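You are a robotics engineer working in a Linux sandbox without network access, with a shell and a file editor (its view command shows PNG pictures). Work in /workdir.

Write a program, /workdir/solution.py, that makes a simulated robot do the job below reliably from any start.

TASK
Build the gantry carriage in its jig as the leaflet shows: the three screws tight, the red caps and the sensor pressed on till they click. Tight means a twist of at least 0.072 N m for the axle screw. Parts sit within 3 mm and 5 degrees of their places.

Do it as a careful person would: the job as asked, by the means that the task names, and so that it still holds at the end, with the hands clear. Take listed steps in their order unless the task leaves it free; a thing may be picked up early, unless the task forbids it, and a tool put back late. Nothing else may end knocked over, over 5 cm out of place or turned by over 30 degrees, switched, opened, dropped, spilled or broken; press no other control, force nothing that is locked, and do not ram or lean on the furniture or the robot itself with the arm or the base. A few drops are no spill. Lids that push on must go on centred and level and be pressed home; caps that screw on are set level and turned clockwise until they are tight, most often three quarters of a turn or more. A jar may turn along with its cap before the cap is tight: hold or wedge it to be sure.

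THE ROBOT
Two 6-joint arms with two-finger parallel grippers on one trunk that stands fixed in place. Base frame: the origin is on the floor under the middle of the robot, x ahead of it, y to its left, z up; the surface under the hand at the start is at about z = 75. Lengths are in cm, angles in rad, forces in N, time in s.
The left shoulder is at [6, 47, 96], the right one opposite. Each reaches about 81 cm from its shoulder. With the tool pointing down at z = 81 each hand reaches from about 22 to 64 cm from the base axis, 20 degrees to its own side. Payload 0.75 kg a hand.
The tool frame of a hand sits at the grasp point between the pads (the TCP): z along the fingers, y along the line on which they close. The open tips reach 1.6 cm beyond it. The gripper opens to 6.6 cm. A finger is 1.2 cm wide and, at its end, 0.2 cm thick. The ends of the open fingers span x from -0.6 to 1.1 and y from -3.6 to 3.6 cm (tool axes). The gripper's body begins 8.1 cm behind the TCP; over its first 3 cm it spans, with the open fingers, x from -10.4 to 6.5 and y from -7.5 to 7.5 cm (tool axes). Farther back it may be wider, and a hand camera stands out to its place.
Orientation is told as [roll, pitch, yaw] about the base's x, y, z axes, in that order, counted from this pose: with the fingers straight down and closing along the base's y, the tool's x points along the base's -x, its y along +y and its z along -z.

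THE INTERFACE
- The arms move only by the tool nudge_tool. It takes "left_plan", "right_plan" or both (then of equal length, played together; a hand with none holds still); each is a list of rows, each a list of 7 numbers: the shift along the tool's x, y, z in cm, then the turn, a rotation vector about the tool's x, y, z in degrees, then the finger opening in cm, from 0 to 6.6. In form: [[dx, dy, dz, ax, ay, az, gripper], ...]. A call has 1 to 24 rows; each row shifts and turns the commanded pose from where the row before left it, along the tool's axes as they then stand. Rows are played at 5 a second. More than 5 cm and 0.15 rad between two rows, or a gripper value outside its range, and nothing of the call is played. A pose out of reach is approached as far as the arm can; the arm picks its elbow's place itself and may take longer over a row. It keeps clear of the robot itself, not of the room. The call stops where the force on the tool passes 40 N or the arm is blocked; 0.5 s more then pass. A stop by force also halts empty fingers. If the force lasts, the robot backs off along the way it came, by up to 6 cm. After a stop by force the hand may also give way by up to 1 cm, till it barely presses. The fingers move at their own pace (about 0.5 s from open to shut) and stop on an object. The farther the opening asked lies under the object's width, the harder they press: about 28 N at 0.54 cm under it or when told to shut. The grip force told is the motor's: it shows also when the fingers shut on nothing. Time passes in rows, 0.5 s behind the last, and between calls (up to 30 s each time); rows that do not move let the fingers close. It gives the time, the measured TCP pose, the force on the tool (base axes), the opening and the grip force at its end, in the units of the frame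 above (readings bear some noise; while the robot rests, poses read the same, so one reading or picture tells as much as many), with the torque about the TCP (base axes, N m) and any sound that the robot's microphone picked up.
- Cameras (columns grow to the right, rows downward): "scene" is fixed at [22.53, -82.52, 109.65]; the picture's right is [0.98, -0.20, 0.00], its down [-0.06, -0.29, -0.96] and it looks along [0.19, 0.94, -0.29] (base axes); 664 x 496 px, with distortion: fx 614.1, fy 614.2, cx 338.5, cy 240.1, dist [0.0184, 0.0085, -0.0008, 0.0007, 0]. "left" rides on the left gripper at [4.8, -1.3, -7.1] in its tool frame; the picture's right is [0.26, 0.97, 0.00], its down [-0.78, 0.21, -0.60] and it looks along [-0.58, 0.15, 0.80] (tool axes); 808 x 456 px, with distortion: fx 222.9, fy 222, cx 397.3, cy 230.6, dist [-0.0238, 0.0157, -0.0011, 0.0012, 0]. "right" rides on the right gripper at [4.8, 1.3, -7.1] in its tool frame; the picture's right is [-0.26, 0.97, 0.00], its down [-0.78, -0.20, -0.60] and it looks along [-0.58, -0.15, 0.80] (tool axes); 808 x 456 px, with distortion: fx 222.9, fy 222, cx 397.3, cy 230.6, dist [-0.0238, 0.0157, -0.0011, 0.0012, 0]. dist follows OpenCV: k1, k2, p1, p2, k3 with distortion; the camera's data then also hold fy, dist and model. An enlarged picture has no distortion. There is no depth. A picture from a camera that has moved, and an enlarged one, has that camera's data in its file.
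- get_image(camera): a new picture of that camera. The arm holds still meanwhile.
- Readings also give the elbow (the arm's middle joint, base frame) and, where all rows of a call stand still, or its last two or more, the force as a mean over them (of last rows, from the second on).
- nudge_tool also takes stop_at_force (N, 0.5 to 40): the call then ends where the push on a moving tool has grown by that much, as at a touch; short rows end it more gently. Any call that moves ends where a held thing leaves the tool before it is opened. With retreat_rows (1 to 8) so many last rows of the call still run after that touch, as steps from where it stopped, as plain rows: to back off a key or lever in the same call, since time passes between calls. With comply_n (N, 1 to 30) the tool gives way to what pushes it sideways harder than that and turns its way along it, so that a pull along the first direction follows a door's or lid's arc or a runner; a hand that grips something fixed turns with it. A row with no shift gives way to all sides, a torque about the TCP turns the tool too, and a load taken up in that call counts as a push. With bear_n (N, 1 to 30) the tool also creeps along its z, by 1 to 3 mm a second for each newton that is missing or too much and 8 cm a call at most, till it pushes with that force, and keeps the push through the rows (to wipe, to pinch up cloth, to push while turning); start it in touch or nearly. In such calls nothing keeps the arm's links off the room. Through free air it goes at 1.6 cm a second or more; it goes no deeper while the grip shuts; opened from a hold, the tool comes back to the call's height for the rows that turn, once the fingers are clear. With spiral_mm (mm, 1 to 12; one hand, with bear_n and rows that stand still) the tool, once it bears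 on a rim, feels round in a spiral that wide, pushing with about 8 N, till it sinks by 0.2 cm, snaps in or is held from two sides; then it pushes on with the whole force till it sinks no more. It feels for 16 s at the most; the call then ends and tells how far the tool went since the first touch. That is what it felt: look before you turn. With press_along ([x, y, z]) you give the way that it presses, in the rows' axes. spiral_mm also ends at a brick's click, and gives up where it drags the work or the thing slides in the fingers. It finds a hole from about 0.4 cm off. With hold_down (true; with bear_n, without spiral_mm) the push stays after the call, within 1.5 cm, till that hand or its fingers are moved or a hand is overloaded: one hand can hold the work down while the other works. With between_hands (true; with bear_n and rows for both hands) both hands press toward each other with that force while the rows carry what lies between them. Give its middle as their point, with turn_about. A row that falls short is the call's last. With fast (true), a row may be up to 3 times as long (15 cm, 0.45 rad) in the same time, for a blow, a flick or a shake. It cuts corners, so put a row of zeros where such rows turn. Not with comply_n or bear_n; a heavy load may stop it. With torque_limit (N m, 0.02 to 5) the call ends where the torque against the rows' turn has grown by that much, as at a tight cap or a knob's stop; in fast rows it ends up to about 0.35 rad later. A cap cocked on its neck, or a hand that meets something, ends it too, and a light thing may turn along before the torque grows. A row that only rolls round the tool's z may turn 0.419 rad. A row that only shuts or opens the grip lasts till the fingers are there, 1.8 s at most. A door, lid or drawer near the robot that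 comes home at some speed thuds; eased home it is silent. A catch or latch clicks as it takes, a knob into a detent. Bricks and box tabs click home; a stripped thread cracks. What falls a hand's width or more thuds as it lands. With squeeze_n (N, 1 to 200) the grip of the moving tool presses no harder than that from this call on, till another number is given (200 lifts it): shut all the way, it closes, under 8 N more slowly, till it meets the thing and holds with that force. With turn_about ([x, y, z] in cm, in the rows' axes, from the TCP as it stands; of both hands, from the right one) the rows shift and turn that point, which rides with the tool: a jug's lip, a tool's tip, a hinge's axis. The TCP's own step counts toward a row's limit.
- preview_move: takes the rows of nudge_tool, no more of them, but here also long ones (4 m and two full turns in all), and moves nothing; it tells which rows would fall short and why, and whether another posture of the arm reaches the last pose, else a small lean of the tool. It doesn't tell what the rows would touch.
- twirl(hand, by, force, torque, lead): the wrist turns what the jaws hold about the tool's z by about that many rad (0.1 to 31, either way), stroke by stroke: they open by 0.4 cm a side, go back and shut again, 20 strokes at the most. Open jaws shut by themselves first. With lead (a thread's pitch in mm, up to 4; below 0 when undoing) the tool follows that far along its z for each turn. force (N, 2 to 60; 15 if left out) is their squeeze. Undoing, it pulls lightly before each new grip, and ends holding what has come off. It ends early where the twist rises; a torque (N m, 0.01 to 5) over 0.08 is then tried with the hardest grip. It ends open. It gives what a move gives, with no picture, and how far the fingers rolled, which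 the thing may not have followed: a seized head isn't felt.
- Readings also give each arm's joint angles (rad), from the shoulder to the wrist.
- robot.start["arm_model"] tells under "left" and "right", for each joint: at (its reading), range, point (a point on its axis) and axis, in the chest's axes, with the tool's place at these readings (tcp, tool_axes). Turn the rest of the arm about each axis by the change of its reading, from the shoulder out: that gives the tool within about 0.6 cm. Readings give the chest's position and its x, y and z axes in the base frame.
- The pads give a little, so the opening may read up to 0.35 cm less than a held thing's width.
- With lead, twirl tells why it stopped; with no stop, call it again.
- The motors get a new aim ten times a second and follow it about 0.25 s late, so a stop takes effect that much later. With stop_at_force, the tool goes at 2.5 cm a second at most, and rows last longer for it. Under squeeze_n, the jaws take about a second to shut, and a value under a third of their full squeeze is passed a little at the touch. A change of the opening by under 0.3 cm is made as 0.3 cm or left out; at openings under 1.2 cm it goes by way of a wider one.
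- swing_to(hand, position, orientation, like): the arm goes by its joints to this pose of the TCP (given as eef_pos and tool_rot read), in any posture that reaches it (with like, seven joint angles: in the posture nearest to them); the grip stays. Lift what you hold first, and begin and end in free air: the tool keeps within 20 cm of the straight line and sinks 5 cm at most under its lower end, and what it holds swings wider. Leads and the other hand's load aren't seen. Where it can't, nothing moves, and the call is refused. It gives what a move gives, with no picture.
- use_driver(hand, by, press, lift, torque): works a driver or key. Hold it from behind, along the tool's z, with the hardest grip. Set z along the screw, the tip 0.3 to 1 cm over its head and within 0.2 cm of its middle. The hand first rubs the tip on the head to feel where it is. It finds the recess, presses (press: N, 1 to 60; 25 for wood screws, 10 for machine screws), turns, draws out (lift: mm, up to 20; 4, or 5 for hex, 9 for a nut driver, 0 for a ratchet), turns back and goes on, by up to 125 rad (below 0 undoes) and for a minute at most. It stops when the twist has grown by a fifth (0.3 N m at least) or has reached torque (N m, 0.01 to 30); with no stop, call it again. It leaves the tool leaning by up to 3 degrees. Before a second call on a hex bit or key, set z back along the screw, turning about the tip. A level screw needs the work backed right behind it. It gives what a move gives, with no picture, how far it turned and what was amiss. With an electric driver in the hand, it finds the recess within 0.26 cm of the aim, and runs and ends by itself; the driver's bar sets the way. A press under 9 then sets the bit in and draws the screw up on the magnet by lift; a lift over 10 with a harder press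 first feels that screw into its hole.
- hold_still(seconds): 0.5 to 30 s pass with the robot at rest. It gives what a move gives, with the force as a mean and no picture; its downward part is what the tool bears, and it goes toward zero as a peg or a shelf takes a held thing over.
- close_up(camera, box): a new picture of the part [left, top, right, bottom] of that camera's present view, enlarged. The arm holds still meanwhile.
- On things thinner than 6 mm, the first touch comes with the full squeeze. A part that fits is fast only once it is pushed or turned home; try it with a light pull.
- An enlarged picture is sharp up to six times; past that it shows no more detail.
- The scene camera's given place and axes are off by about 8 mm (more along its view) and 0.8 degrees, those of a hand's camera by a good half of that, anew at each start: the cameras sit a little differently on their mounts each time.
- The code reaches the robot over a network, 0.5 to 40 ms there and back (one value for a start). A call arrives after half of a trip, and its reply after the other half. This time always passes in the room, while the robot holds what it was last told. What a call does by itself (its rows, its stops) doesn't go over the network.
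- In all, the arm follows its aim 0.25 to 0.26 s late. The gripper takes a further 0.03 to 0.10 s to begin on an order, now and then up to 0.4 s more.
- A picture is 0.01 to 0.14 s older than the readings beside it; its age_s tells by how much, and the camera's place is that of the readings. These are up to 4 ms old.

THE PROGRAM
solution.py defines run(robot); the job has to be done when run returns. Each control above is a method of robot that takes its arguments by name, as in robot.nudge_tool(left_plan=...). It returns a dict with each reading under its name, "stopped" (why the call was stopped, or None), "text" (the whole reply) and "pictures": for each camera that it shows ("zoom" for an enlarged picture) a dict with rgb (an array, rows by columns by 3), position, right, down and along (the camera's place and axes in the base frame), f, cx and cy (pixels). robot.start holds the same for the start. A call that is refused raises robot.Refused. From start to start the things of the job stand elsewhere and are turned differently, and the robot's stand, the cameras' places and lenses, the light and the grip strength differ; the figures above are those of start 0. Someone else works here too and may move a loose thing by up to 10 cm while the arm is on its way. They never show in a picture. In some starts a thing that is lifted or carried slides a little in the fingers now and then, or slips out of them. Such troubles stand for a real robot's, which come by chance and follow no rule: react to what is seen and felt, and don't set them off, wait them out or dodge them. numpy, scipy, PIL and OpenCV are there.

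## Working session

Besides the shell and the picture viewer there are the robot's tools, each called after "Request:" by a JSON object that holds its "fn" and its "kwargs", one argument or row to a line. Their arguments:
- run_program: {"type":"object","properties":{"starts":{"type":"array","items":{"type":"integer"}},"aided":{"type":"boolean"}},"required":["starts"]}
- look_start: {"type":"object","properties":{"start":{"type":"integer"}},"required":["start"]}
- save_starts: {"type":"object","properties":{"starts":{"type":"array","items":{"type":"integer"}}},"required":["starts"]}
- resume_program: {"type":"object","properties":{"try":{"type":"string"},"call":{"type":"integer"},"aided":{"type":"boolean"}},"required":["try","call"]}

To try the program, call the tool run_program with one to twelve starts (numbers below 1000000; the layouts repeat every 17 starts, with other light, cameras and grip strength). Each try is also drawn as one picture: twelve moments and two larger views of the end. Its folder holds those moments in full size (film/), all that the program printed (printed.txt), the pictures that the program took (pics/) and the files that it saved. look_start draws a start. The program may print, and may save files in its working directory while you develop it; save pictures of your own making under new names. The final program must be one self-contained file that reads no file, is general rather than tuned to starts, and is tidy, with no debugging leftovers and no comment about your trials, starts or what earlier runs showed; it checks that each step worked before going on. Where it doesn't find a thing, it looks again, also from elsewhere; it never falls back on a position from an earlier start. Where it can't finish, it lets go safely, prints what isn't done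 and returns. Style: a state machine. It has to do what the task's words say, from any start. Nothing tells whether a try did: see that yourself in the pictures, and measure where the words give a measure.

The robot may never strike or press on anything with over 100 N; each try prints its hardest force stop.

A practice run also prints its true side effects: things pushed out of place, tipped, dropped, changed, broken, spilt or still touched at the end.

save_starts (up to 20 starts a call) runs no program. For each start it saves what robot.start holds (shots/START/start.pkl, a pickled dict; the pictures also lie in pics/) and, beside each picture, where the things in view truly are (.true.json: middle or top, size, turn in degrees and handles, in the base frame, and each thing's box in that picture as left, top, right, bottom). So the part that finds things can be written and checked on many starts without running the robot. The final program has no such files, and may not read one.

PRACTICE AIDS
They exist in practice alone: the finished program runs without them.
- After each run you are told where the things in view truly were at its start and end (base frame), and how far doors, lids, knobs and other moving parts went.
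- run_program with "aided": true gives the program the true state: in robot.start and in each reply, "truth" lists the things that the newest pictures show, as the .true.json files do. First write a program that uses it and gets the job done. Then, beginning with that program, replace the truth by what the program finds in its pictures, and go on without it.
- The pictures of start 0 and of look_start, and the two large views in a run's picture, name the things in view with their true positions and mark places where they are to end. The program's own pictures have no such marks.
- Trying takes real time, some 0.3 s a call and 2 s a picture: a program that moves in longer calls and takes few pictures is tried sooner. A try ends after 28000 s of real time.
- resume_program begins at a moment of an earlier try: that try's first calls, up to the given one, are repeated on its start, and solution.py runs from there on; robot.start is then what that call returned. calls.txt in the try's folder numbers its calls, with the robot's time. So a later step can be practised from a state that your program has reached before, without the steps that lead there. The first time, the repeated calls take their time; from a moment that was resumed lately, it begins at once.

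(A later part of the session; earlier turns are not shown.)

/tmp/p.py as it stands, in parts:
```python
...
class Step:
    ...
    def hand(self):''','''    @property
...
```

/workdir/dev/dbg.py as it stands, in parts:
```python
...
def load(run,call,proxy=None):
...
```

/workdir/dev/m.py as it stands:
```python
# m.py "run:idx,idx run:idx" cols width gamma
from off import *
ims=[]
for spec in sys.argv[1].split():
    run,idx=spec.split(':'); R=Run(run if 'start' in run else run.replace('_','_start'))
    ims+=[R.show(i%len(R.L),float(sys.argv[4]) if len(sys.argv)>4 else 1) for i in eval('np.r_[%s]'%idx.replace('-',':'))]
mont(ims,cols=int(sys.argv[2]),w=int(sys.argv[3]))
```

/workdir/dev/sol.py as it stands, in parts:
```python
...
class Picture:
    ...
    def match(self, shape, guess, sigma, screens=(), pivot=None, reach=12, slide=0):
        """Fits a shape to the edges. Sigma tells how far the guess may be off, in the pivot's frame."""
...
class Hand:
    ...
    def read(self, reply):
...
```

```bash
cd /workdir; for s in 125 126; do echo "=== $s"; dev/lg 050_start$s 'PLAN.*tool plate' 'xx' | cut -c1-130 | head -48; done; for s in 119 120 121 123 124 131 134 135; do echo == $s; grep -E "laid|plate [01]|worst" runs/050_start$s/log.txt | tr -s ' '; done
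```

```text
=== 125
PLAN call 420 t 490.3 w 791 tool plate
 move left True 2.3 [36.71 17.28 75.26] [44.66 -4.27 79.53] tilts [30, 30]
 located 0.96 [-3.58 0.06 -5.77] #134
 step [ 1.05 -1.07 -2.21] [ 0.19 -0.09 0.05] None [ 0.7 -0.6 2.4]
 step [ 1.39 -0.57 0.07] [ 0.38 -0.13 0.21] None [-2.9 3.9 2.6]
 step [ 0.85 -0.89 -0.25] [ 0.05 -0.04 -0.13] 0 [-3.5 7. 1.8]
 gripped 2.38 [ 0.56 -0.4 -0.36]
 !! 429 stopped in row 4 (left hand): the held thing left the tool; the commanded pose is now the measured one []
tool plate: the left arm was stopped: stopped in row 4 (left hand): the held thing left the tool; the commanded pose is now the me
RECOVER call 430 t 501.4 w 803 
PLAN call 435 t 505.1 w 806 tool plate #135
 no move for []
SEARCH call 435 t 505.1 w 806 
 identify tool plate 0.86 1.00 [36.01 18. 76.88] #137
 identify idler cap 1.00 0.95 [56.84 -7.04 75.33] #147
 identify round spacer 0.13 0.34 [ 47.06 -31.73 75.59] #152
 identify axle screw 0.65 0.37 [ 46.72 -31.7 75.42]
 identify idler cap 0.30 0.75 [56.54 -7.62 75.35] #156
 identify hexagon spacer 0.48 0.45 [ 54.16 -17.53 75.54] #160
PLAN call 520 t 592.7 w 898 tool plate #164
 move left True 2.3 [36. 17.47 75.33] [44.66 -4.27 79.53] tilts [30, 30]
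 located 0.95 [ 0.75 -0.3 -6.1 ] #166
 step [ 0.77 -0.23 -1.01] [-0.08 -0.24 -0.25] None [-2.4 2.8 2.6]
 step [ 0.07 1.12 -0.55] [ 0.23 -0.19 0.07] None [0.2 0.7 2. ]
 step [-0.31 0.84 -0.45] [ 0.1 0.06 -0.11] 0 [-1. 1.6 3.1]
 gripped 2.38 [-0.52 0.77 -0.24]
 held 0.92 [-0.59 -0.22 0.56] [ 0.34 -0.58 0.34] #167
LAY_PLATE call 531 t 603.4 w 912 
 support 0.96 [ 0.28 -2.35 -0.83] [-0.21 0.36 -0.36] #168
 held 0.51 [0.89 0.69 3.09] [-0.73 1.79 -0.64] #169
 unmoved 0.13
 step [-1.94 -0.11 -3.17] [0.37 0.12 0.11] None [-10.2 10. 0.8]
 step [-2.23 0.4 -3.18] [ 0.5 0.13 -0.05] None [ 9.2 -7. 1.4]
 step [-2.41 0.43 -3.26] [ 0.66 0.24 -0.53] None [ 9.6 -7.9 1.3]
 step [-0.63 1.23 -2.91] [0.93 0.24 0.25] None [ 2.3 -0.1 3.1]
 step [-0.72 1.32 -2.91] [0.92 0.15 0.13] None [-1.2 0.6 3.8]
 step [-0.8 1.46 -2.98] [ 0.67 0.29 -0.43] None [ 8.3 -6.1 2.1]
 step [-0.62 1.71 -5.89] [ 0.75 0.54 -0.07] 1 [0. 2.3 6. ]
 step [-0.61 1.7 -5.24] [0.54 0.37 0. ] 1 [-8.4 7.6 4.9]
 step [-0.61 1.79 -5.24] [ 0.54 0.37 -0. ] 1 [-2.4 5.7 6.5]
 step [-0.61 1.79 -5.24] [ 0.54 0.37 -0. ] 1 [-3.6 4.9 7. ]
 step [-0.61 1.79 -5.24] [ 0.54 0.37 -0. ] 1 [-3.15 4.73 6.39]
 laid [-0.61 1.79 -5.24] [ 0.54 0.37 -0. ]
 support 0.77 [-0.22 -2.44 -0.82] [-0.13 -0.47 -0.22] #170
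 plate 0.36 [ 3.78 -6.44 -0.12] [0.01 0.01 0.54]
tool plate: the plate cannot be seen on the posts
RECOVER call 554 t 629.2 w 983 
 support 0.92 [ 0.18 -2.52 -1.39] [-0.13 -0.29 -0.11] #172
=== 126
PLAN call 444 t 518.0 w 793 tool plate
 move left True 1.1 [34.76 22.37 75.23] [39.2 0.86 79.54] tilts [15, 15]
 located 0.90 [ 1.08 -1.34 -1.65] #147
 step [ 0.09 0.09 -0.1 ] [ 0.28 -0.22 0.2 ] None [-0.7 1.1 2.8]
 step [-2. 0.74 -1.03] [0.37 0.15 0.01] None [0.1 0.3 2.6]
 step [ 0.12 -0.57 -0.05] [ 0.04 -0.55 -0. ] 0 [-1.8 1.9 2.3]
 gripped 2.38 [ 0.06 0.66 -0.18]
 held 0.90 [0.87 0.01 0.41] [ 0.01 0.15 -0.02] #148
LAY_PLATE call 457 t 533.6 w 810 
 support 0.78 [ 0.1 -0.44 0.38] [ 0.23 0.2 -0.33] #149
 support 0.40 [10.54 -5.02 -3.55] [ 0.18 -0.06 -0.28] #150
tool plate: the carriage cannot be made out
RECOVER call 463 t 542.3 w 845 
SET_DOWN call 464 t 544.5 w 848 
 held 0.87 [-0.39 0.04 -4.54] [ 0.03 -1.37 -0.27] #151
 unmoved 0.26
 step [ 0.02 -2.08 0.6 ] [-0.42 -0.16 -0.64] 0 [ 0.1 -1.1 0.3]
 step [ 1.13 -1.01 0.82] [-0.12 -0.28 -0.24] 0 [-2.2 1.3 0.4]
 step [ 1.78 -1.3 1.6 ] [-0.23 -0.56 -0.08] 0 [-5.9 3.6 1.6]
 step [ 1.06 -0.44 -1.03] [ 0.03 -0.31 -0.15] 0 [-3.9 3. 4.5]
PLAN call 473 t 553.8 w 864 tool plate
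 move left True 1.4 [34.77 22.29 75.04] [39.2 0.86 79.54] tilts [10, 10]
 located 0.91 [0.52 0.04 0.34] #153
 step [-1.01 1.13 -0.5 ] [-0.08 0.02 -0.04] None [ 1.9 -1.1 1.7]
 step [ 0.39 -0.78 0.77] [-0.6 -0.54 0.01] None [-3.5 3.1 3. ]
 step [-0.09 0.66 -0.12] [ 0.03 -0.04 0.03] 0 [ 0.5 -0.7 3.9]
 gripped 3.57 [-0.26 0.33 0.04]
 held 0.90 [-0.08 0.13 0.25] [-0.08 -0.07 -0.11] #154
LAY_PLATE call 485 t 569.8 w 882 
 support 0.67 [ 2.38 -10.47 -7.47] [0.65 0.41 0.06] #155
 held 0.83 [ 0.21 0.05 -0.11] [0.16 0.21 0.18] #156
 unmoved 0.77
 step [ -3.38 2.18 -12.59] [0.7 1.01 0.09] None [-8. 12.4 8.5]
 step [ -3.57 2.34 -12.48] [0.81 1.01 0.12] None [-3.7 3.9 13.6]
 step [ -3.43 2.43 -12.45] [0.65 0.72 0.12] None [-6.6 9.8 11.8]
 step [ -3.31 2.43 -12.41] [0.71 0.49 0.01] None [-5.6 10.2 13.3]
 step [ -3.33 2.52 -12.3 ] [ 0.55 0.32 -0.15] None [-7.1 11.6 13.8]
 step [ -3.37 2.8 -12.14] [1.22 0.5 0. ] None [ 3.1 -6.6 12.4]
 step [ -3.54 2.9 -14.97] [ 1.22 0.62 -0.11] 1 [-5.6 9. 18.7]
 step [ -3.49 2.83 -14.46] [ 1.11 0.51 -0.14] 1 [-7.2 10.9 17.4]
 step [ -3.56 2.83 -14.45] [ 1.11 0.45 -0.14] 1 [-6.4 10. 17.1]
 step [ -3.56 2.83 -14.45] [ 1.11 0.45 -0.14] 1 [-4.7 5.9 18.1]
 step [ -3.58 2.83 -14.46] [ 1.11 0.51 -0.14] 1 [-3.85 5.72 17.95]
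 laid [ -3.58 2.83 -14.46] [ 1.11 0.51 -0.14]
 support 0.89 [ 0.65 0.58 -0.26] [-0.1 -0.19 -0.03] #157
 plate 0.35 [ 3.71 -5.49 0.19] [-0.01 -0.01 -0.71]
tool plate: the plate cannot be seen on the posts
RECOVER call 507 t 590.2 w 960 
== 119
 identify tool plate 0.93 1.00 [28.36 22.13 76.69]
 laid [ 0.33 0. -0.69] [0.13 0.19 0.02]
 plate 0.93 [-0.39 0.11 0.58] [-0.01 0.03 -0.05]
 plate 0.41 [ 0.82 0.1 -0.04] [0. 0.02 0.21]
 worst hole 0.04
== 120
 identify tool plate 0.94 1.00 [27.78 19.29 76.74]
 laid [ 1.22 -0.31 -0.8 ] [0.12 0.4 0.47]
 plate 0.94 [ 0.38 -0.8 0.45] [ 0.09 -0. 0.05]
 worst hole 0.09
 laid [0.23 0.1 0.02] [-0.05 0.42 0.06]
 plate 0.94 [-0.1 0.23 0. ] [0.18 0.04 0.03]
 worst hole 0.03
== 121
 identify tool plate 0.92 1.00 [25.16 21.01 76.7 ]
 laid [-0.68 -0.51 -1. ] [ 0.27 -0.06 0.17]
 plate 0.78 [ 0.46 -0.38 0.26] [ 0.12 0.12 -0.06]
 worst hole 0.07
 identify tool plate 0.08 0.43 [29.02 1.95 76.59]
 identify tool plate 0.13 0.43 [25.26 1.16 76.56]
== 123
 identify tool plate 0.94 1.00 [32.13 27.14 76.84]
 laid [ 0.18 0.34 -1.72] [ 0.51 -0.12 -0.11]
 plate 0.92 [-0. -0.62 0.56] [-0.03 -0.02 -0.15]
 plate 0.72 [ 1.07 -0.36 1.65] [ 0.01 -0.17 -0.31]
 worst hole 0.09
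 laid [-0.06 -0.1 -0.05] [-0.2 -0.1 0.04]
 plate 0.92 [-0.28 -0.08 0.55] [-0.03 -0.03 -0.31]
 plate 0.47 [-0.14 0.23 0.41] [-0.01 -0.01 0.37]
 worst hole 0.06
== 124
 identify tool plate 0.88 0.88 [42.06 34.25 76.67]
 laid [-0.22 -0.69 -0.32] [ 0.14 -0.23 -0.09]
 plate 0.88 [ 0.49 -0.7 0.9 ] [ 0.01 -0.06 0.41]
 worst hole 0.11
 laid [-0.22 0.33 -0.17] [-0.21 -0.25 -0.18]
 plate 0.88 [ 0.17 -0.41 0.89] [ 0.03 -0.05 0.19]
 worst hole 0.06
 identify tool plate 0.10 0.48 [ 40.44 -13.83 76.54]
== 131
 identify tool plate 0.95 0.99 [27.65 14.66 76.69]
 laid [ 0.71 0.2 -0.81] [ 0.26 0.25 -0.09]
 plate 0.41 [ 0.62 -0.05 0.37] [-0.03 0. 0.14]
 plate 0.39 [0.81 0.43 0.04] [ 0.01 -0.01 -0.25]
 plate 0.41 [0.59 0.64 0.07] [0. 0. 0.05]
 plate 0.64 [0.02 0.7 0.68] [-0.08 -0.02 0.19]
 worst hole 0.08
== 134
 identify tool plate 0.90 0.96 [27.47 18.07 76.7 ]
 identify tool plate 0.90 0.97 [27.97 10.98 76.74]
 laid [-0.36 -0.22 -2.38] [0. 0.6 0.23]
 plate 0.75 [ 1.1 -0.17 0.81] [0.01 0.04 0.04]
 plate 0.91 [-0.06 -0.35 -0.28] [-0.01 -0.19 0.01]
 worst hole 0.06
== 135
 identify tool plate 0.94 1.00 [30.85 24.62 76.81]
 laid [ 0.16 0.18 -0.48] [-0.13 -0.06 0.01]
 plate 0.92 [-0.44 0.17 0.38] [-0.01 -0.04 0.14]
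 plate 0.82 [0.71 0.47 0.53] [-0.09 0.02 0.25]
 worst hole 0.05
```

```bash
cd /workdir; python3 - <<'E'
import cv2,numpy as np,glob
fs=['runs/050_start119/film/01_68s.png','runs/050_start119/film/04_229s.png','runs/050_start119/film/07_725s.png','runs/050_start119/film/09_1051s.png']
ims=[cv2.imread(f) for f in fs]; print(ims[0].shape)
bx=[(300,0,600,260),(230,40,470,248),(60,80,300,288),(200,20,470,254)]
o=[cv2.resize((255*(i[b[1]:b[3],b[0]:b[2]]/255.)**.55).astype('u1'),(750,650),interpolation=cv2.INTER_CUBIC) for i,b in zip(ims,bx)]
cv2.imwrite('v/a.png',np.vstack([np.hstack(o[:2]),np.hstack(o[2:])]))
E
```

```text
(400, 640, 3)
```

View /workdir/v/a.png

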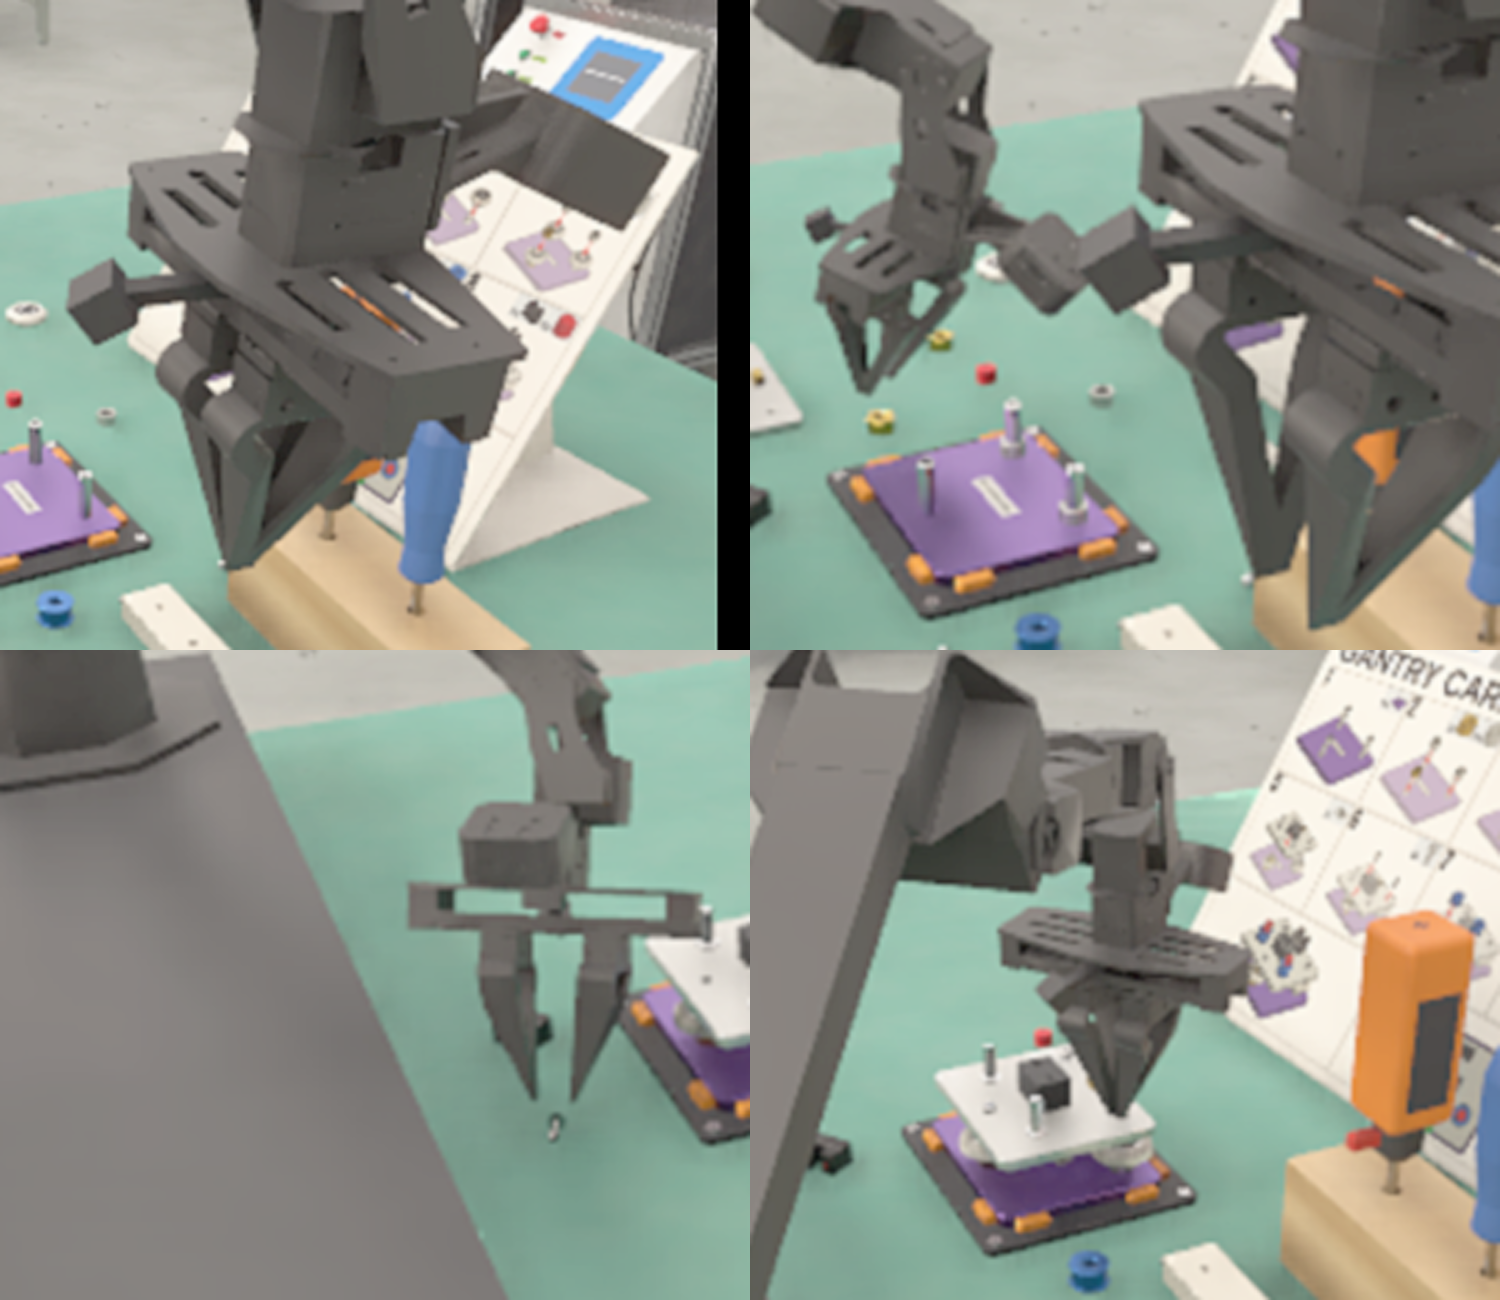

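```bash
cd /workdir; cat > dev/st.py <<'E'
# per-run digest: attempts per part, recoveries
import sys,re,glob
for d in sorted(glob.glob(f'/workdir/runs/{sys.argv[1]}_*')):
    out=''; step=''
    for l in open(d+'/log.txt'):
        m=re.match(r'(PLAN|TAKE_STANCE) call \d+ t (\S+) w \d+ (.*)',l)
        if m and m[3]!=step:
            step=m[3]; w=step.split(); out+=' '+(w[0][:2].upper() if w[0] in('starting','tightening') else [x for x in w if x in('spacer','wheel','plate','screw','idler','cap','sensor')][-1][:2])
        if m:=re.match(r'\s+attempts (\d+)',l): out+=m[1]
        if 'move' in l and 'False' in l: out+='r'
        if l.startswith('RECOVER'): out+='!'
        if l.startswith('SEARCH'): out+='?'
        if l.startswith('PRESS'): out+='p'
        if l.startswith('SHIFT'): out+='s'
        if 'pinch gap' in l: out+='.'
        if 'bearing twist' in l: out+='b'
    print(d.split('start')[1],'L%d'%(int(d.split('start')[1])%17),re.sub(r'([.b])\1{2,}',lambda m:m[1]+'x%d'%len(m[0]),out))
E
python3 dev/st.py 050; cd dev; python3 m.py "050_132:0,1,2 050_126:149,150,155 050_125:169,170" 3 600 0.7; grep -B2 -A1 "plate 0.[34]" ../runs/050_start131/log.txt | grep pic
```

```text
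119 L0  sp1 sp1 sp1 wh1 wh1 wh1 sp1 sp1 sp1 pl scr1 ST.. scr1 ST.. scr1 ST. TI.x7bb TI.x8bx6!.bb TI.x6bb id1 id1 serr1pppppp
120 L1  sp1 sp1 sp1 wh3 wh6 wh2 sp1 sp1 sp1 pl!s sc1 ST.. scr1 ST. scr!r!r!r!r!r!r!r!r!r!r!r!r!
121 L2  sp1 sp1 sp1 wh1 wh1 wh1 sp1 sp3 sp1 pl scr1 ST. sc1 ST. scrrrrr1 ST. TI.x7bb TI.x7bb TI.x7bb id1 id1 se?????
122 L3  sp1 sp1 sp1 wh1 wh1 wh?????
123 L4  sp1 sp1 sp1 wh1 wh1 wh?1 spr1 sp1 sp1 pls scr!r1 ST.. scr1 ST.x4 sc?????
124 L5  sp1 sp1 sp1 wh1 wh1 wh1 sp1 sp1 sp1 pls sc1 ST. scr1 ST.. scr1 ST.. TI.x6bx6 TI.x6bb TI.x7bx3 id2 id1 serr1pppppp
125 L6  sp1 sp2 sp1 wh1 wh1 wh1 sp1 sp4 sp1 pl!?!!!!!!!!!!!!
126 L7  sp1 sp2 sp2 wh3 wh2 wh1 sp1 sp1 sp1 pl!!!!!!!!!!!!!
131 L12  sp1 sp1 sp1 wh1 wh1 wh1 sp1 sp1 sp1 pl!!! scr1 ST.. scr1 ST. scr1 ST. TI.x7bb TI.x7bx3 TI.x6bb id1 id1 serr1pppppp
132 L13 !!!
134 L15  sp1 sp1 sp1 wh1 wh1 wh1 sp1 sp1 sp1 pl!? sc1 ST. scr1 ST. scr1 ST.. TI.x7bb TI.x7bb TI.x7bb id1 id1 serr!r1pppppp
135 L16  sp1 sp1 sp1 wh1 wh1 wh1 sp1 sp1 sp1 pl scr1 ST.. scr1 ST.. sc?r!????
      pic #135
      pic #137
      pic #143
```

View /workdir/v/a.png

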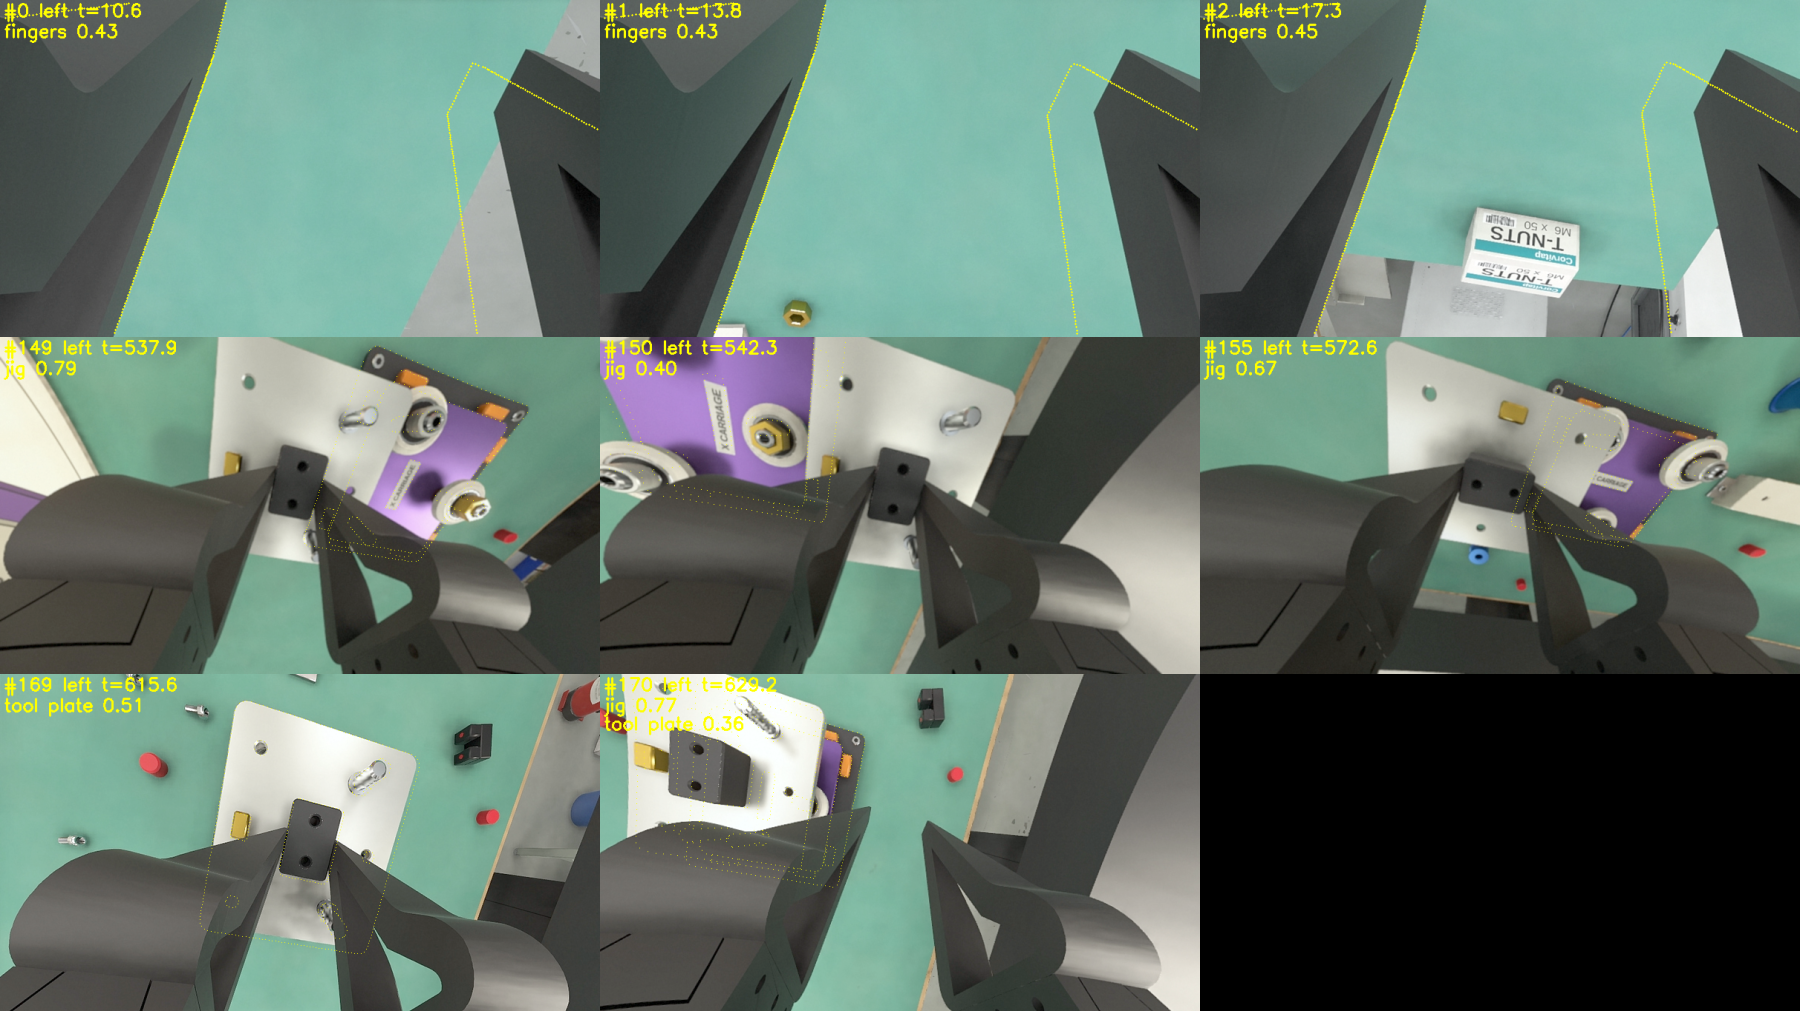

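```bash
cd /workdir; cat > dev/st2.py <<'E'
import sys,re,glob,collections,numpy as np
S=collections.defaultdict(list)
for d in sorted(glob.glob(f'/workdir/runs/{sys.argv[1]}_*')):
    L=open(d+'/log.txt').read().splitlines(); st=''
    for i,l in enumerate(L):
        m=re.match(r'([A-Z_]+) call \d+ t (\S+) w \d+ ?(.*)',l)
        if m:
            st=m[1]
            if st=='PLAN': step=[x for x in m[3].split() if x in('spacer','wheel','plate','screw','idler','cap','sensor')][-1]
        if m:=re.match(r'\s+held (\S+) \[(.*?)\] \[(.*?)\]',l):
            sc=float(m[1]); p=np.array(m[2].split(),float); r=np.array(m[3].split(),float); S[step].append(sc)
            un=float(L[i+1].split()[1]) if 'unmoved' in L[i+1] else None
            if sc<0.6 or (un is not None and un<sc-0.25) or abs(p).max()>2.5: print(d[-3:],step,st,sc,p,r,un,L[i-1].strip())
        if 'slipped' in l or 'left the tool' in l: print(d[-3:],l[:100])
for k,v in S.items(): print(k,len(v),np.percentile(v,[0,5,25,50]).round(2))
E
python3 dev/st2.py 050; dev/lg 050_start120 'PLAN call 6[5-9]. .*front' xx | head -50 | cut -c1-120
```

```text
119 screw PICK 0.58 [-0.57 -0.7   1.18] [  4.73 -11.    -1.01] None pic #166
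119 screw SET_DOWN 0.55 [ 0.66  0.28 -1.44] [-6.66  4.19 -3.22] 0.54 pic #167
119       !! 802 stopped in row 12 (right hand): the held thing left the tool; the commanded pose is now
119       !! 817 stopped in row 14 (right hand): the held thing left the tool; the commanded pose is now
120 spacer FIT 0.97 [-0.37  0.    1.61] [0.29 0.05 0.09] 0.49 pic #77
120 wheel FIT 0.94 [-0.54  0.08 -0.5 ] [-0.48 -5.19 -0.22] 0.65 pic #99
120 wheel FIT 0.93 [-0.47  0.05 -0.36] [-0.62 -4.74 -0.33] 0.64 pic #101
120 wheel FIT 0.95 [-0.28  0.01 -0.41] [-0.26 -3.64 -0.33] 0.68 pic #105
120 plate LAY_PLATE 0.43 [-2.06 -0.56  2.38] [ 1.61  0.66 -0.16] 0.17 pic #144
120 plate SET_DOWN 0.32 [ 1.85  0.58 -0.45] [ -0.44 -10.45   0.19] 0.12 pic #145
121 spacer PICK 0.8 [ 1.13 -0.01 -2.91] [-0.47 -0.2  -0.14] None pic #76
123 screw PICK 0.8 [-1.95 -0.73  4.45] [ -3.42 -11.7   -2.53] None pic #166
123 screw SET_DOWN 0.81 [-2.3  -0.35  2.57] [-1.84 -7.86 -0.99] 0.79 pic #167
123       !! 725 stopped in row 4 (left hand): the held thing left the tool; the commanded pose is now t
124 screw PICK 0.81 [ 1.09  0.59 -2.85] [-0.08  0.55 -2.6 ] None pic #149
124 idler FIT 0.98 [ 0.35 -0.16 -1.01] [-0.17 -1.89 -0.13] 0.68 pic #212
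125 spacer FIT 0.91 [-1.22  0.02  1.58] [-0.03 -0.49 -0.03] 0.51 pic #109
125 spacer FIT 0.92 [-0.8  -0.13 -1.28] [ 0.71 -9.99  0.75] 0.56 pic #120
125 spacer FIT 0.9 [-0.13 -0.02 -0.57] [-0.33 -2.26  0.23] 0.64 pic #122
125       !! 429 stopped in row 4 (left hand): the held thing left the tool; the commanded pose is now t
125 tool plate: the left arm was stopped: stopped in row 4 (left hand): the held thing left the tool; th
125 plate LAY_PLATE 0.51 [0.89 0.69 3.09] [-0.73  1.79 -0.64] 0.13 pic #169
126 spacer FIT 0.91 [ 2.53  0.4  -1.28] [-1.16 10.69 -0.35] 0.65 pic #85
126 spacer FIT 0.93 [-0.44 -0.02  1.48] [ 0.09 -0.56 -0.05] 0.46 pic #128
126 spacer FIT 0.94 [0.13 0.02 1.13] [-0.11  0.12 -0.05] 0.19 pic #142
126 plate SET_DOWN 0.87 [-0.39  0.04 -4.54] [ 0.03 -1.37 -0.27] 0.26 pic #151
131 spacer PICK 0.85 [ 1.99  0.1  -3.36] [ 0.33 -0.08  0.25] None pic #111
131 plate LAY_PLATE 0.86 [-0.67 -0.08  2.22] [ 0.17  0.17 -0.13] 0.34 pic #134
131 screw PICK 0.76 [-2.48 -1.02  5.14] [ -1.97 -15.65  -3.89] None pic #178
131 sensor SET_DOWN 0.78 [ 1.59 -0.09  2.08] [0.58 1.38 0.53] 0.25 pic #236
134 spacer PICK 0.52 [-1.55 -0.46 -0.43] [ 0.34 -7.46  0.18] None pic #71
134 spacer PICK 0.97 [ 2.24 -0.12 -4.06] [-0.19 -0.28 -0.01] None pic #78
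134 spacer PICK 0.52 [ 1.59  0.68 -0.7 ] [-0.12  1.15 -0.07] None pic #117
134 spacer PICK 0.99 [ 1.57  0.03 -3.02] [ 0.17 -0.45  0.02] None pic #124
134       !! 411 stopped in row 7 (left hand): the held thing left the tool; the commanded pose is now t
134 tool plate: the tool plate has slipped out of the fingers
134 screw PICK 0.72 [0.4  0.1  2.55] [-6.2  -5.69 -0.16] None pic #188
134       !! 792 stopped in row 13 (right hand): the held thing left the tool; the commanded pose is now
135 spacer PICK 0.85 [ 2.19  0.15 -4.08] [-0.03  0.01 -0.12] None pic #64
135 spacer PICK 0.53 [ 0.42  1.18 -1.75] [-0.83 -0.26 -0.55] None pic #107
135 screw PICK 0.42 [ 3.49  1.23 -1.14] [ 7.14 -8.21  3.81] None pic #189
135 screw SET_DOWN 0.42 [ 3.49  1.24 -1.15] [ 7.18 -8.22  3.9 ] 0.02 pic #190
spacer 136 [0.52 0.68 0.81 0.91]
wheel 75 [0.68 0.72 0.78 0.84]
plate 29 [0.32 0.46 0.87 0.88]
screw 78 [0.42 0.66 0.81 0.9 ]
idler 21 [0.73 0.81 0.85 0.9 ]
sensor 26 [0.67 0.7  0.73 0.75]
PLAN call 692 t 795.3 w 1429 axle screw in the front post
 move right False 15.5 [ 22.02 -25.95 75.28] [ 25.61 -12.18 75.28] tilts [15, 15]
 edges 0.64 [-1.23 -2.89 -5.6 ] #180
 located 0.97 [-2.09 -2.23 -5.6 ]
 step [-0.08 0.41 -1.39] [0.3 0.27 0.07] None [1.6 0.6 1.7]
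 edges 0.56 [0.3 0.82 1.76] #181
 located 0.94 [-0.31 -0.5 0. ]
 step [-0.74 -1.2 -1.11] [-0.31 0.13 -0.09] None [-1.3 -1.6 10.1]
 step [-1.25 -1.24 -5.02] [-0.44 0.16 -0.09] None [-3.5 -6.5 26.6]
 step [-1.23 -1.04 -4.83] [-0.42 0.1 -0.09] None [-6.2 -7.3 29.1]
 step [-1.23 -1.04 -4.83] [-0.42 0.1 -0.09] None [-3.9 -6.5 31.8]
 !! 704 stopped in row 2 (right hand): the force on the tool passed its limit at 40 N (the readings are from after the s
axle screw in the front post: the right arm was stopped: stopped in row 2 (right hand): the force on the tool passed its
RECOVER call 705 t 808.2 w 1443 
PLAN call 710 t 812.3 w 1447 axle screw in the front post #182
 move right False 19.1 [ 21.78 -26.23 74.72] [ 25.61 -12.18 75.28] tilts [15, 15]
axle screw in the front post: the right hand cannot get there
RECOVER call 710 t 812.3 w 1449 
PLAN call 715 t 819.0 w 1454 axle screw in the front post #183
 move right False 21.6 [ 21.78 -26.23 74.72] [ 25.61 -12.18 75.28] tilts [15, 15]
axle screw in the front post: the right hand cannot get there
RECOVER call 715 t 819.0 w 1456 
PLAN call 720 t 824.7 w 1461 axle screw in the front post #184
 move right False 24.1 [ 21.78 -26.08 74.72] [ 25.61 -12.18 75.28] tilts [15, 15]
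axle screw in the front post: the right hand cannot get there
RECOVER call 720 t 824.7 w 1463 
PLAN call 725 t 830.5 w 1468 axle screw in the front post #185
 move right False 26.3 [ 21.85 -26.01 74.72] [ 25.61 -12.18 75.28] tilts [15, 15]
axle screw in the front post: the right hand cannot get there
RECOVER call 725 t 830.5 w 1470 
PLAN call 730 t 836.6 w 1476 axle screw in the front post #186
 move right False 28.8 [ 21.85 -25.94 74.72] [ 25.61 -12.18 75.28] tilts [15, 15]
axle screw in the front post: the right hand cannot get there
RECOVER call 730 t 836.6 w 1478 
PLAN call 735 t 842.2 w 1482 axle screw in the front post #187
 move right False 31.3 [ 21.85 -25.87 74.72] [ 25.61 -12.18 75.28] tilts [15, 15]
axle screw in the front post: the right hand cannot get there
RECOVER call 735 t 842.2 w 1484 
 identify axle screw 0.88 0.37 [ 40.42 -18.22 75.76] #189
PLAN call 741 t 847.7 w 1490 axle screw in the front post
 move right False 34.1 [ 21.78 -25.94 74.72] [ 25.61 -12.18 75.28] tilts [15, 15]
axle screw in the front post: the right hand cannot get there
RECOVER call 741 t 847.7 w 1493 
PLAN call 746 t 854.5 w 1499 axle screw in the front post #190
 move right False 36.3 [ 21.85 -25.94 74.72] [ 25.61 -12.18 75.28] tilts [15, 15]
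axle screw in the front post: the right hand cannot get there
RECOVER call 746 t 854.5 w 1502 
PLAN call 751 t 861.1 w 1507 axle screw in the front post #191
 move right False 38.8 [ 21.85 -25.87 74.72] [ 25.61 -12.18 75.28] tilts [15, 15]
axle screw in the front post: the right hand cannot get there
```

```bash
cd /workdir; dev/lg 050_start121 'PLAN.*screw in the front' | cut -c1-120 | head -42; echo ======; grep -E "identify|^parts|^[A-Z]" runs/050_start123/log.txt | grep -E "screw 0|wheel 0|parts|SEARCH" | head -40 | tr -s ' ' | paste - -
```

```text
PLAN call 575 t 670.5 w 1137 axle screw in the front post
 move left False 12.0 [26.15 -5.74 76.05] [30.61 14.75 75.23] tilts [15, 32]
 edges 0.00 [0. 0. 0.] #166
 located -0.50 [0. 2. 0.]
 edges 0.00 [0. 0. 0.]
 lies otherwise 0.13 -0.50
PLAN call 581 t 685.3 w 1153 axle screw in the front post
 move right False 10.0 [26.84 -5.88 76.05] [ 30.61 -12.18 75.23] tilts [10, 27]
 edges 0.00 [0. 0. 0.] #168
 located -0.50 [2. 0. 0.]
 edges 0.00 [0. 0. 0.]
 lies otherwise 0.31 -0.50
PLAN call 588 t 701.6 w 1169 axle screw in the front post
 move right False 10.6 [26.14 -8.03 76.05] [ 31.39 -13.53 75.23] tilts [25, 12]
 edges 0.00 [0. 0. 0.] #170
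 located -0.50 [1.43 2.36 0. ]
 edges 0.00 [0. 0. 0.]
 lies otherwise 0.11 -0.50
PLAN call 592 t 709.4 w 1180 axle screw in the front post
 move right False 9.5 [25.56 -6.21 75.23] [ 30.61 -12.18 75.23] tilts [17, 17]
 identify tool plate 0.08 0.43 [29.02 1.95 76.59] #172
 edges 0.00 [0. 0. 0.] #173
 located -0.50 [-1.97 2.38 0. ]
 edges 0.00 [0. 0. 0.]
 lies otherwise -0.10 -0.50
PLAN call 597 t 717.1 w 1190 axle screw in the front post
 move left True 3.4 [24.45 -4.83 75.23] [35.79 0.97 79.51] tilts [28, 50]
PLAN call 602 t 729.0 w 1199 axle screw in the front post #174
 move right False 15.2 [52.56 -1.12 75.23] [ 30.61 -12.18 75.23] tilts [16, 8]
 identify idler cap 1.00 0.98 [59.01 -3.11 75.65] #176
 edges 0.67 [-0.73 -0.31 1.66] #177
 located 0.97 [-1.02 -0.49 1.66]
 edges 0.73 [ 0.12 -0.32 -0.25] #178
 located 0.96 [ 0.08 0.2 -0.25]
 gripped 0.81 [ 0.08 -0.04 0.17]
 held 0.93 [-0.01 -0.7 0.56] [1.54 0.03 2.42] #179
SET_DOWN call 624 t 754.1 w 1226 
 held 0.95 [-0.04 0.06 0.15] [-4.01 -0.11 1.09] #180
 unmoved 0.90
PLAN call 634 t 767.8 w 1244 axle screw in the front post
 move right True 3.1 [ 30.72 -12.15 75.23] [35.79 0.97 79.51] tilts [33, 45]
 edges 0.53 [ 0.34 -0.76 0.9 ] #182
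======
 identify guide wheel 0.94 1.00 [35.44 42.27 75.7 ]	 identify guide wheel 0.00 0.65 [56.1 21.27 75.65]
 identify axle screw 0.34 0.59 [56.42 21.05 75.49]	 identify guide wheel 0.93 0.98 [48.17 36.59 75.7 ]
 identify guide wheel 0.96 0.99 [58.3 9.01 75.74]	 identify axle screw 0.77 0.99 [53.7 -6.05 75.81]
 identify axle screw 0.88 0.82 [45.26 -4.87 75.49]	 identify axle screw 0.95 1.00 [ 42.89 -24.73 75.49]
parts [4, 2, 3, 1, 3, 2, 2, 1]	SEARCH call 273 t 301.8 w 452 
 identify guide wheel 0.96 0.99 [46.89 27.42 75.9 ]	SEARCH call 759 t 860.7 w 1401 
 identify axle screw 0.51 0.46 [ 45.53 -13.06 75.81]	SEARCH call 843 t 951.1 w 1489 
 identify axle screw 0.41 0.43 [ 52.27 -15.55 75.81]	SEARCH call 926 t 1031.8 w 1571 
 identify axle screw 0.77 0.99 [53.72 -6.07 75.81]	SEARCH call 1010 t 1111.3 w 1645 
 identify axle screw 0.97 0.38 [39.71 -2.8 75.81]	SEARCH call 1092 t 1197.9 w 1722 
```

```bash
cd /workdir; for s in 119 124 131 134; do echo == $s; sed -n '/PLAN.*home sensor/,$p' runs/050_start$s/log.txt | sed -n '/^FIT/,/push .* 16/p' | grep -E "step|wobble|push|attempts" | tr -s ' '; done; python3 - <<'E'
import sys; sys.path.insert(0,'/workdir/dev')
import dbg,pickle
M=pickle.load(open('/workdir/runs/050_start124/marks.pkl','rb'))
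for c in (1157,1176):
    A=dbg.load('050_start124',c); r=A.hand.reply; print(list(r)); print(r['text'])
E
```

```text
== 119
 step [-0.86 1.44 -0.57] [ 0.7 0.43 -0.32] None [ 1.1 -1.3 2.5]
 step [ 1.17 -1.45 1.31] [-0.07 -0.1 0.07] None [-1.2 1.2 -2.1]
 step [-0.13 0.08 -1.32] [ 0.26 0.13 -0.1 ] None [-2.9 3.4 -1.8]
 wobble [0.23 0.3 1.81] [-0.07 -0.33 0.13] [ 1.1 -1.8 3. ]
 wobble [ 0.36 -0.19 -0.69] [ 0.05 -0.39 -0.26] [ 1.7 -2.5 2.4]
 attempts 1 stays above 0.6869547056636804
 step [ 0.78 -1.54 4.42] [-0.76 -0.32 -0.12] None [-6.8 8.8 -0.1]
 step [ 0.99 -0.26 1. ] [-0.37 -0.31 -0.25] None [ 0.2 -0.6 -3.6]
 step [-0.93 2.83 -3.58] [0.12 0.1 0.23] None [-4.6 5. -2.3]
 step [ 0.14 -0.34 1.48] [-0.38 -0.14 -0.08] None [ 2.9 -2.5 -0.3]
 step [-0.12 -0.52 -0.16] [-0.11 0.09 -0.36] 0 [ 4. -6.5 0.5]
 step [-0.34 -0.17 -1.48] [ 0.01 0.15 -0.17] 2 [ 1.7 -4.3 3.4]
 push left 10 [-0.63 -0.21 -0.07] [-1.8 4.1 14.1] 0
 push left 16 [-0.83 -0.21 0.03] [ 0.3 0.5 23.6] 0
== 124
 step [-0.31 -0.24 1.54] [-0.04 0.11 0.07] None [ 1.1 -0.8 2.6]
 step [-0.95 1.03 -1.67] [-0.05 0.12 -0.06] None [-4.6 4. -1.3]
 step [-0.02 0.58 0.31] [-0.16 0.06 0.04] None [ 4.5 -3.9 0.3]
 wobble [-0.54 0.6 -2.21] [ 0.37 0.96 -0.22] [ 6.9 -7.2 1.8]
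 wobble [-0.25 1.07 -2.62] [ 0.31 0.96 -0.17] [-2. 1.8 0.6]
 attempts 1 stays above 2.615650600125008
 step [ 0.95 -2.02 1.17] [-0.07 0.15 -0.23] None [ 6.1 -5.4 0.4]
 step [-0.11 0.47 -1.18] [ 0.56 0.37 -0.04] None [-3.7 1.8 -1.7]
 step [-0.41 0.36 -0.66] [0.57 0.47 0.15] 0 [ 0.5 -1.9 2.7]
 step [ 0.01 0.16 -0.66] [0.58 0.47 0.16] 2 [-1. 1. 7.4]
 push left 10 [-0.21 0.17 -0.15] [ 4.6 -4.7 17.5] 0
 push left 16 [-0.37 -0.14 1.07] [-5.5 3.9 21.6] 0
== 131
 step [0.47 0.26 3.87] [0.14 0.24 0.07] None [-3.9 -4.4 1.9]
 step [-0.19 -1.33 0.36] [ 0.06 0.13 -0.15] None [-4.2 -3.7 -2.4]
 step [-0.96 -0.04 0.12] [0.37 0.38 0.18] None [-2. -4.5 -1.1]
 wobble [0.79 0.41 0.83] [-0.03 0.33 -0.2 ] [4. 4.3 0.1]
 wobble [ 0.11 0.12 -0.54] [0.11 0.54 0.05] [ -8.9 -11.1 7.2]
 attempts 1 stays above 0.5441885367982024
 step [ 0.97 -0.46 2.65] [ 0.45 -0.36 -0.02] None [ -9.6 -10.8 0.1]
 step [-1.05 -0.28 -1.91] [0.59 0.14 0.07] None [ 4.5 4.1 -3.6]
 step [-0.98 -0.88 -1.35] [ 0.3 0.17 -0.14] None [5.1 7. 0.7]
 step [ 0.56 0.18 -0.33] [ 0.57 -0.26 0.08] None [5.5 7.4 0.9]
 step [-0.38 -0.49 -1.27] [0.19 0.12 0.03] 0 [ 6.4 7.5 -0.1]
 step [ 0.22 0.07 -1.01] [-0.08 0.43 0.04] 2 [7.1 9.1 5.6]
 push right 10 [0.11 0.07 0.19] [ 3.6 4.6 17.9] 0
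 push right 16 [0.09 0.14 0.07] [ 1.5 -0.3 24. ] 0
== 134
 step [-0.16 -1.48 -1.35] [0.1 0.13 0.04] None [-1.2 -0.7 2.6]
 step [-0.56 -1.28 -0.66] [0.1 0.13 0.04] None [3.2 4. 1.2]
 step [ 0.44 -0.05 -0.52] [ 0.39 -0.09 0.08] None [-0.3 1.5 0.1]
 wobble [-0.11 0.98 -1.98] [0.04 0.42 0.36] [0.7 2. 2.1]
 wobble [ 0.02 0.24 -0.5 ] [ 0.09 0.32 -0.2 ] [-2.2 -2.6 4.8]
 attempts 1 stays above 0.4969076315914833
 step [-0.7 -0.25 0.58] [-0.27 -0.2 -0.02] None [-4.7 -4.5 1.8]
 step [ 0.75 -0.19 0.27] [-0.43 -0.43 -0.17] 0 [5.9 6.9 1.1]
 step [ 0.86 0.4 -0.96] [-0.67 -0.1 0.09] 2 [5.8 7.3 6.4]
 push right 10 [ 0.74 0.38 -0.77] [ 3.7 4.6 16.7] 0
['stopped', 'text', 'time_s', 'left_eef_pos', 'left_tool_rot', 'left_contact_force', 'left_ft_torque', 'left_width', 'left_grip_force', 'left_joint angles', 'left_elbow', 'right_eef_pos', 'right_tool_rot', 'right_contact_force', 'right_ft_torque', 'right_width', 'right_grip_force', 'right_joint angles', 'right_elbow', "left joints allow a turn about the tool's z of", 'chest position', 'chest axes']
time_s: 1339.3
left_eef_pos: [47.3, 10.19, 85.63]
left_tool_rot: [0.079, 0.185, -3.105]
left_contact_force: [0.4, -0.6, -4.4]
left_ft_torque: [-0.03, -0.08, -0.01]
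left_width: 3.72
left_grip_force: 0.1
left_joint angles: [0.756, 0.679, 0.0, 1.248, -0.089, 1.03, -2.321]
left_elbow: [23.1, 30.92, 115.6]
right_eef_pos: [29.28, -45.12, 103.44]
right_tool_rot: [0.016, -0.023, 0.044]
right_contact_force: [-0.3, -0.1, 0.2]
right_ft_torque: [-0.01, -0.03, 0.01]
right_width: 1.79
right_grip_force: 0.0
right_joint angles: [0.068, -0.428, 0.0, 2.077, 0.016, 1.47, 0.023]
right_elbow: [-0.99, -47.49, 125.8]
left joints allow a turn about the tool's z of: [0.698, -5.236]
chest position: [-0.01, -0.01, 96.01]
chest axes: [[1.0, 0.0, 0.0], [0.0, 1.0, 0.0], [0.0, 0.0, 1.0]]
['stopped', 'text', 'time_s', 'left_eef_pos', 'left_tool_rot', 'left_contact_force', 'left_ft_torque', 'left_width', 'left_grip_force', 'left_joint angles', 'left_elbow', 'right_eef_pos', 'right_tool_rot', 'right_contact_force', 'right_ft_torque', 'right_width', 'right_grip_force', 'right_joint angles', 'right_elbow', "left joints allow a turn about the tool's z of", 'chest position', 'chest axes', 'stops so far']
time_s: 1359.5
left_eef_pos: [48.3, 10.13, 87.34]
left_tool_rot: [-0.056, -0.033, 0.009]
left_contact_force: [0.2, 0.9, -2.1]
left_ft_torque: [0.0, -0.08, -0.02]
left_width: 3.52
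left_grip_force: 0.0
left_joint angles: [0.709, 0.785, 0.0, 0.977, 0.021, 1.318, 0.712]
left_elbow: [25.3, 30.4, 113.0]
right_eef_pos: [29.28, -45.12, 103.44]
right_tool_rot: [0.016, -0.023, 0.044]
right_contact_force: [0.3, -1.6, 0.3]
right_ft_torque: [0.03, -0.02, -0.01]
right_width: 1.79
right_grip_force: 0.1
right_joint angles: [0.068, -0.428, 0.0, 2.077, 0.016, 1.47, 0.023]
right_elbow: [-0.99, -47.49, 125.8]
left joints allow a turn about the tool's z of: [3.665, -2.269]
chest position: [-0.01, -0.01, 96.01]
chest axes: [[1.0, 0.0, 0.0], [0.0, 1.0, 0.0], [0.0, 0.0, 1.0]]
stops so far: 1, the hardest at 42 N
```

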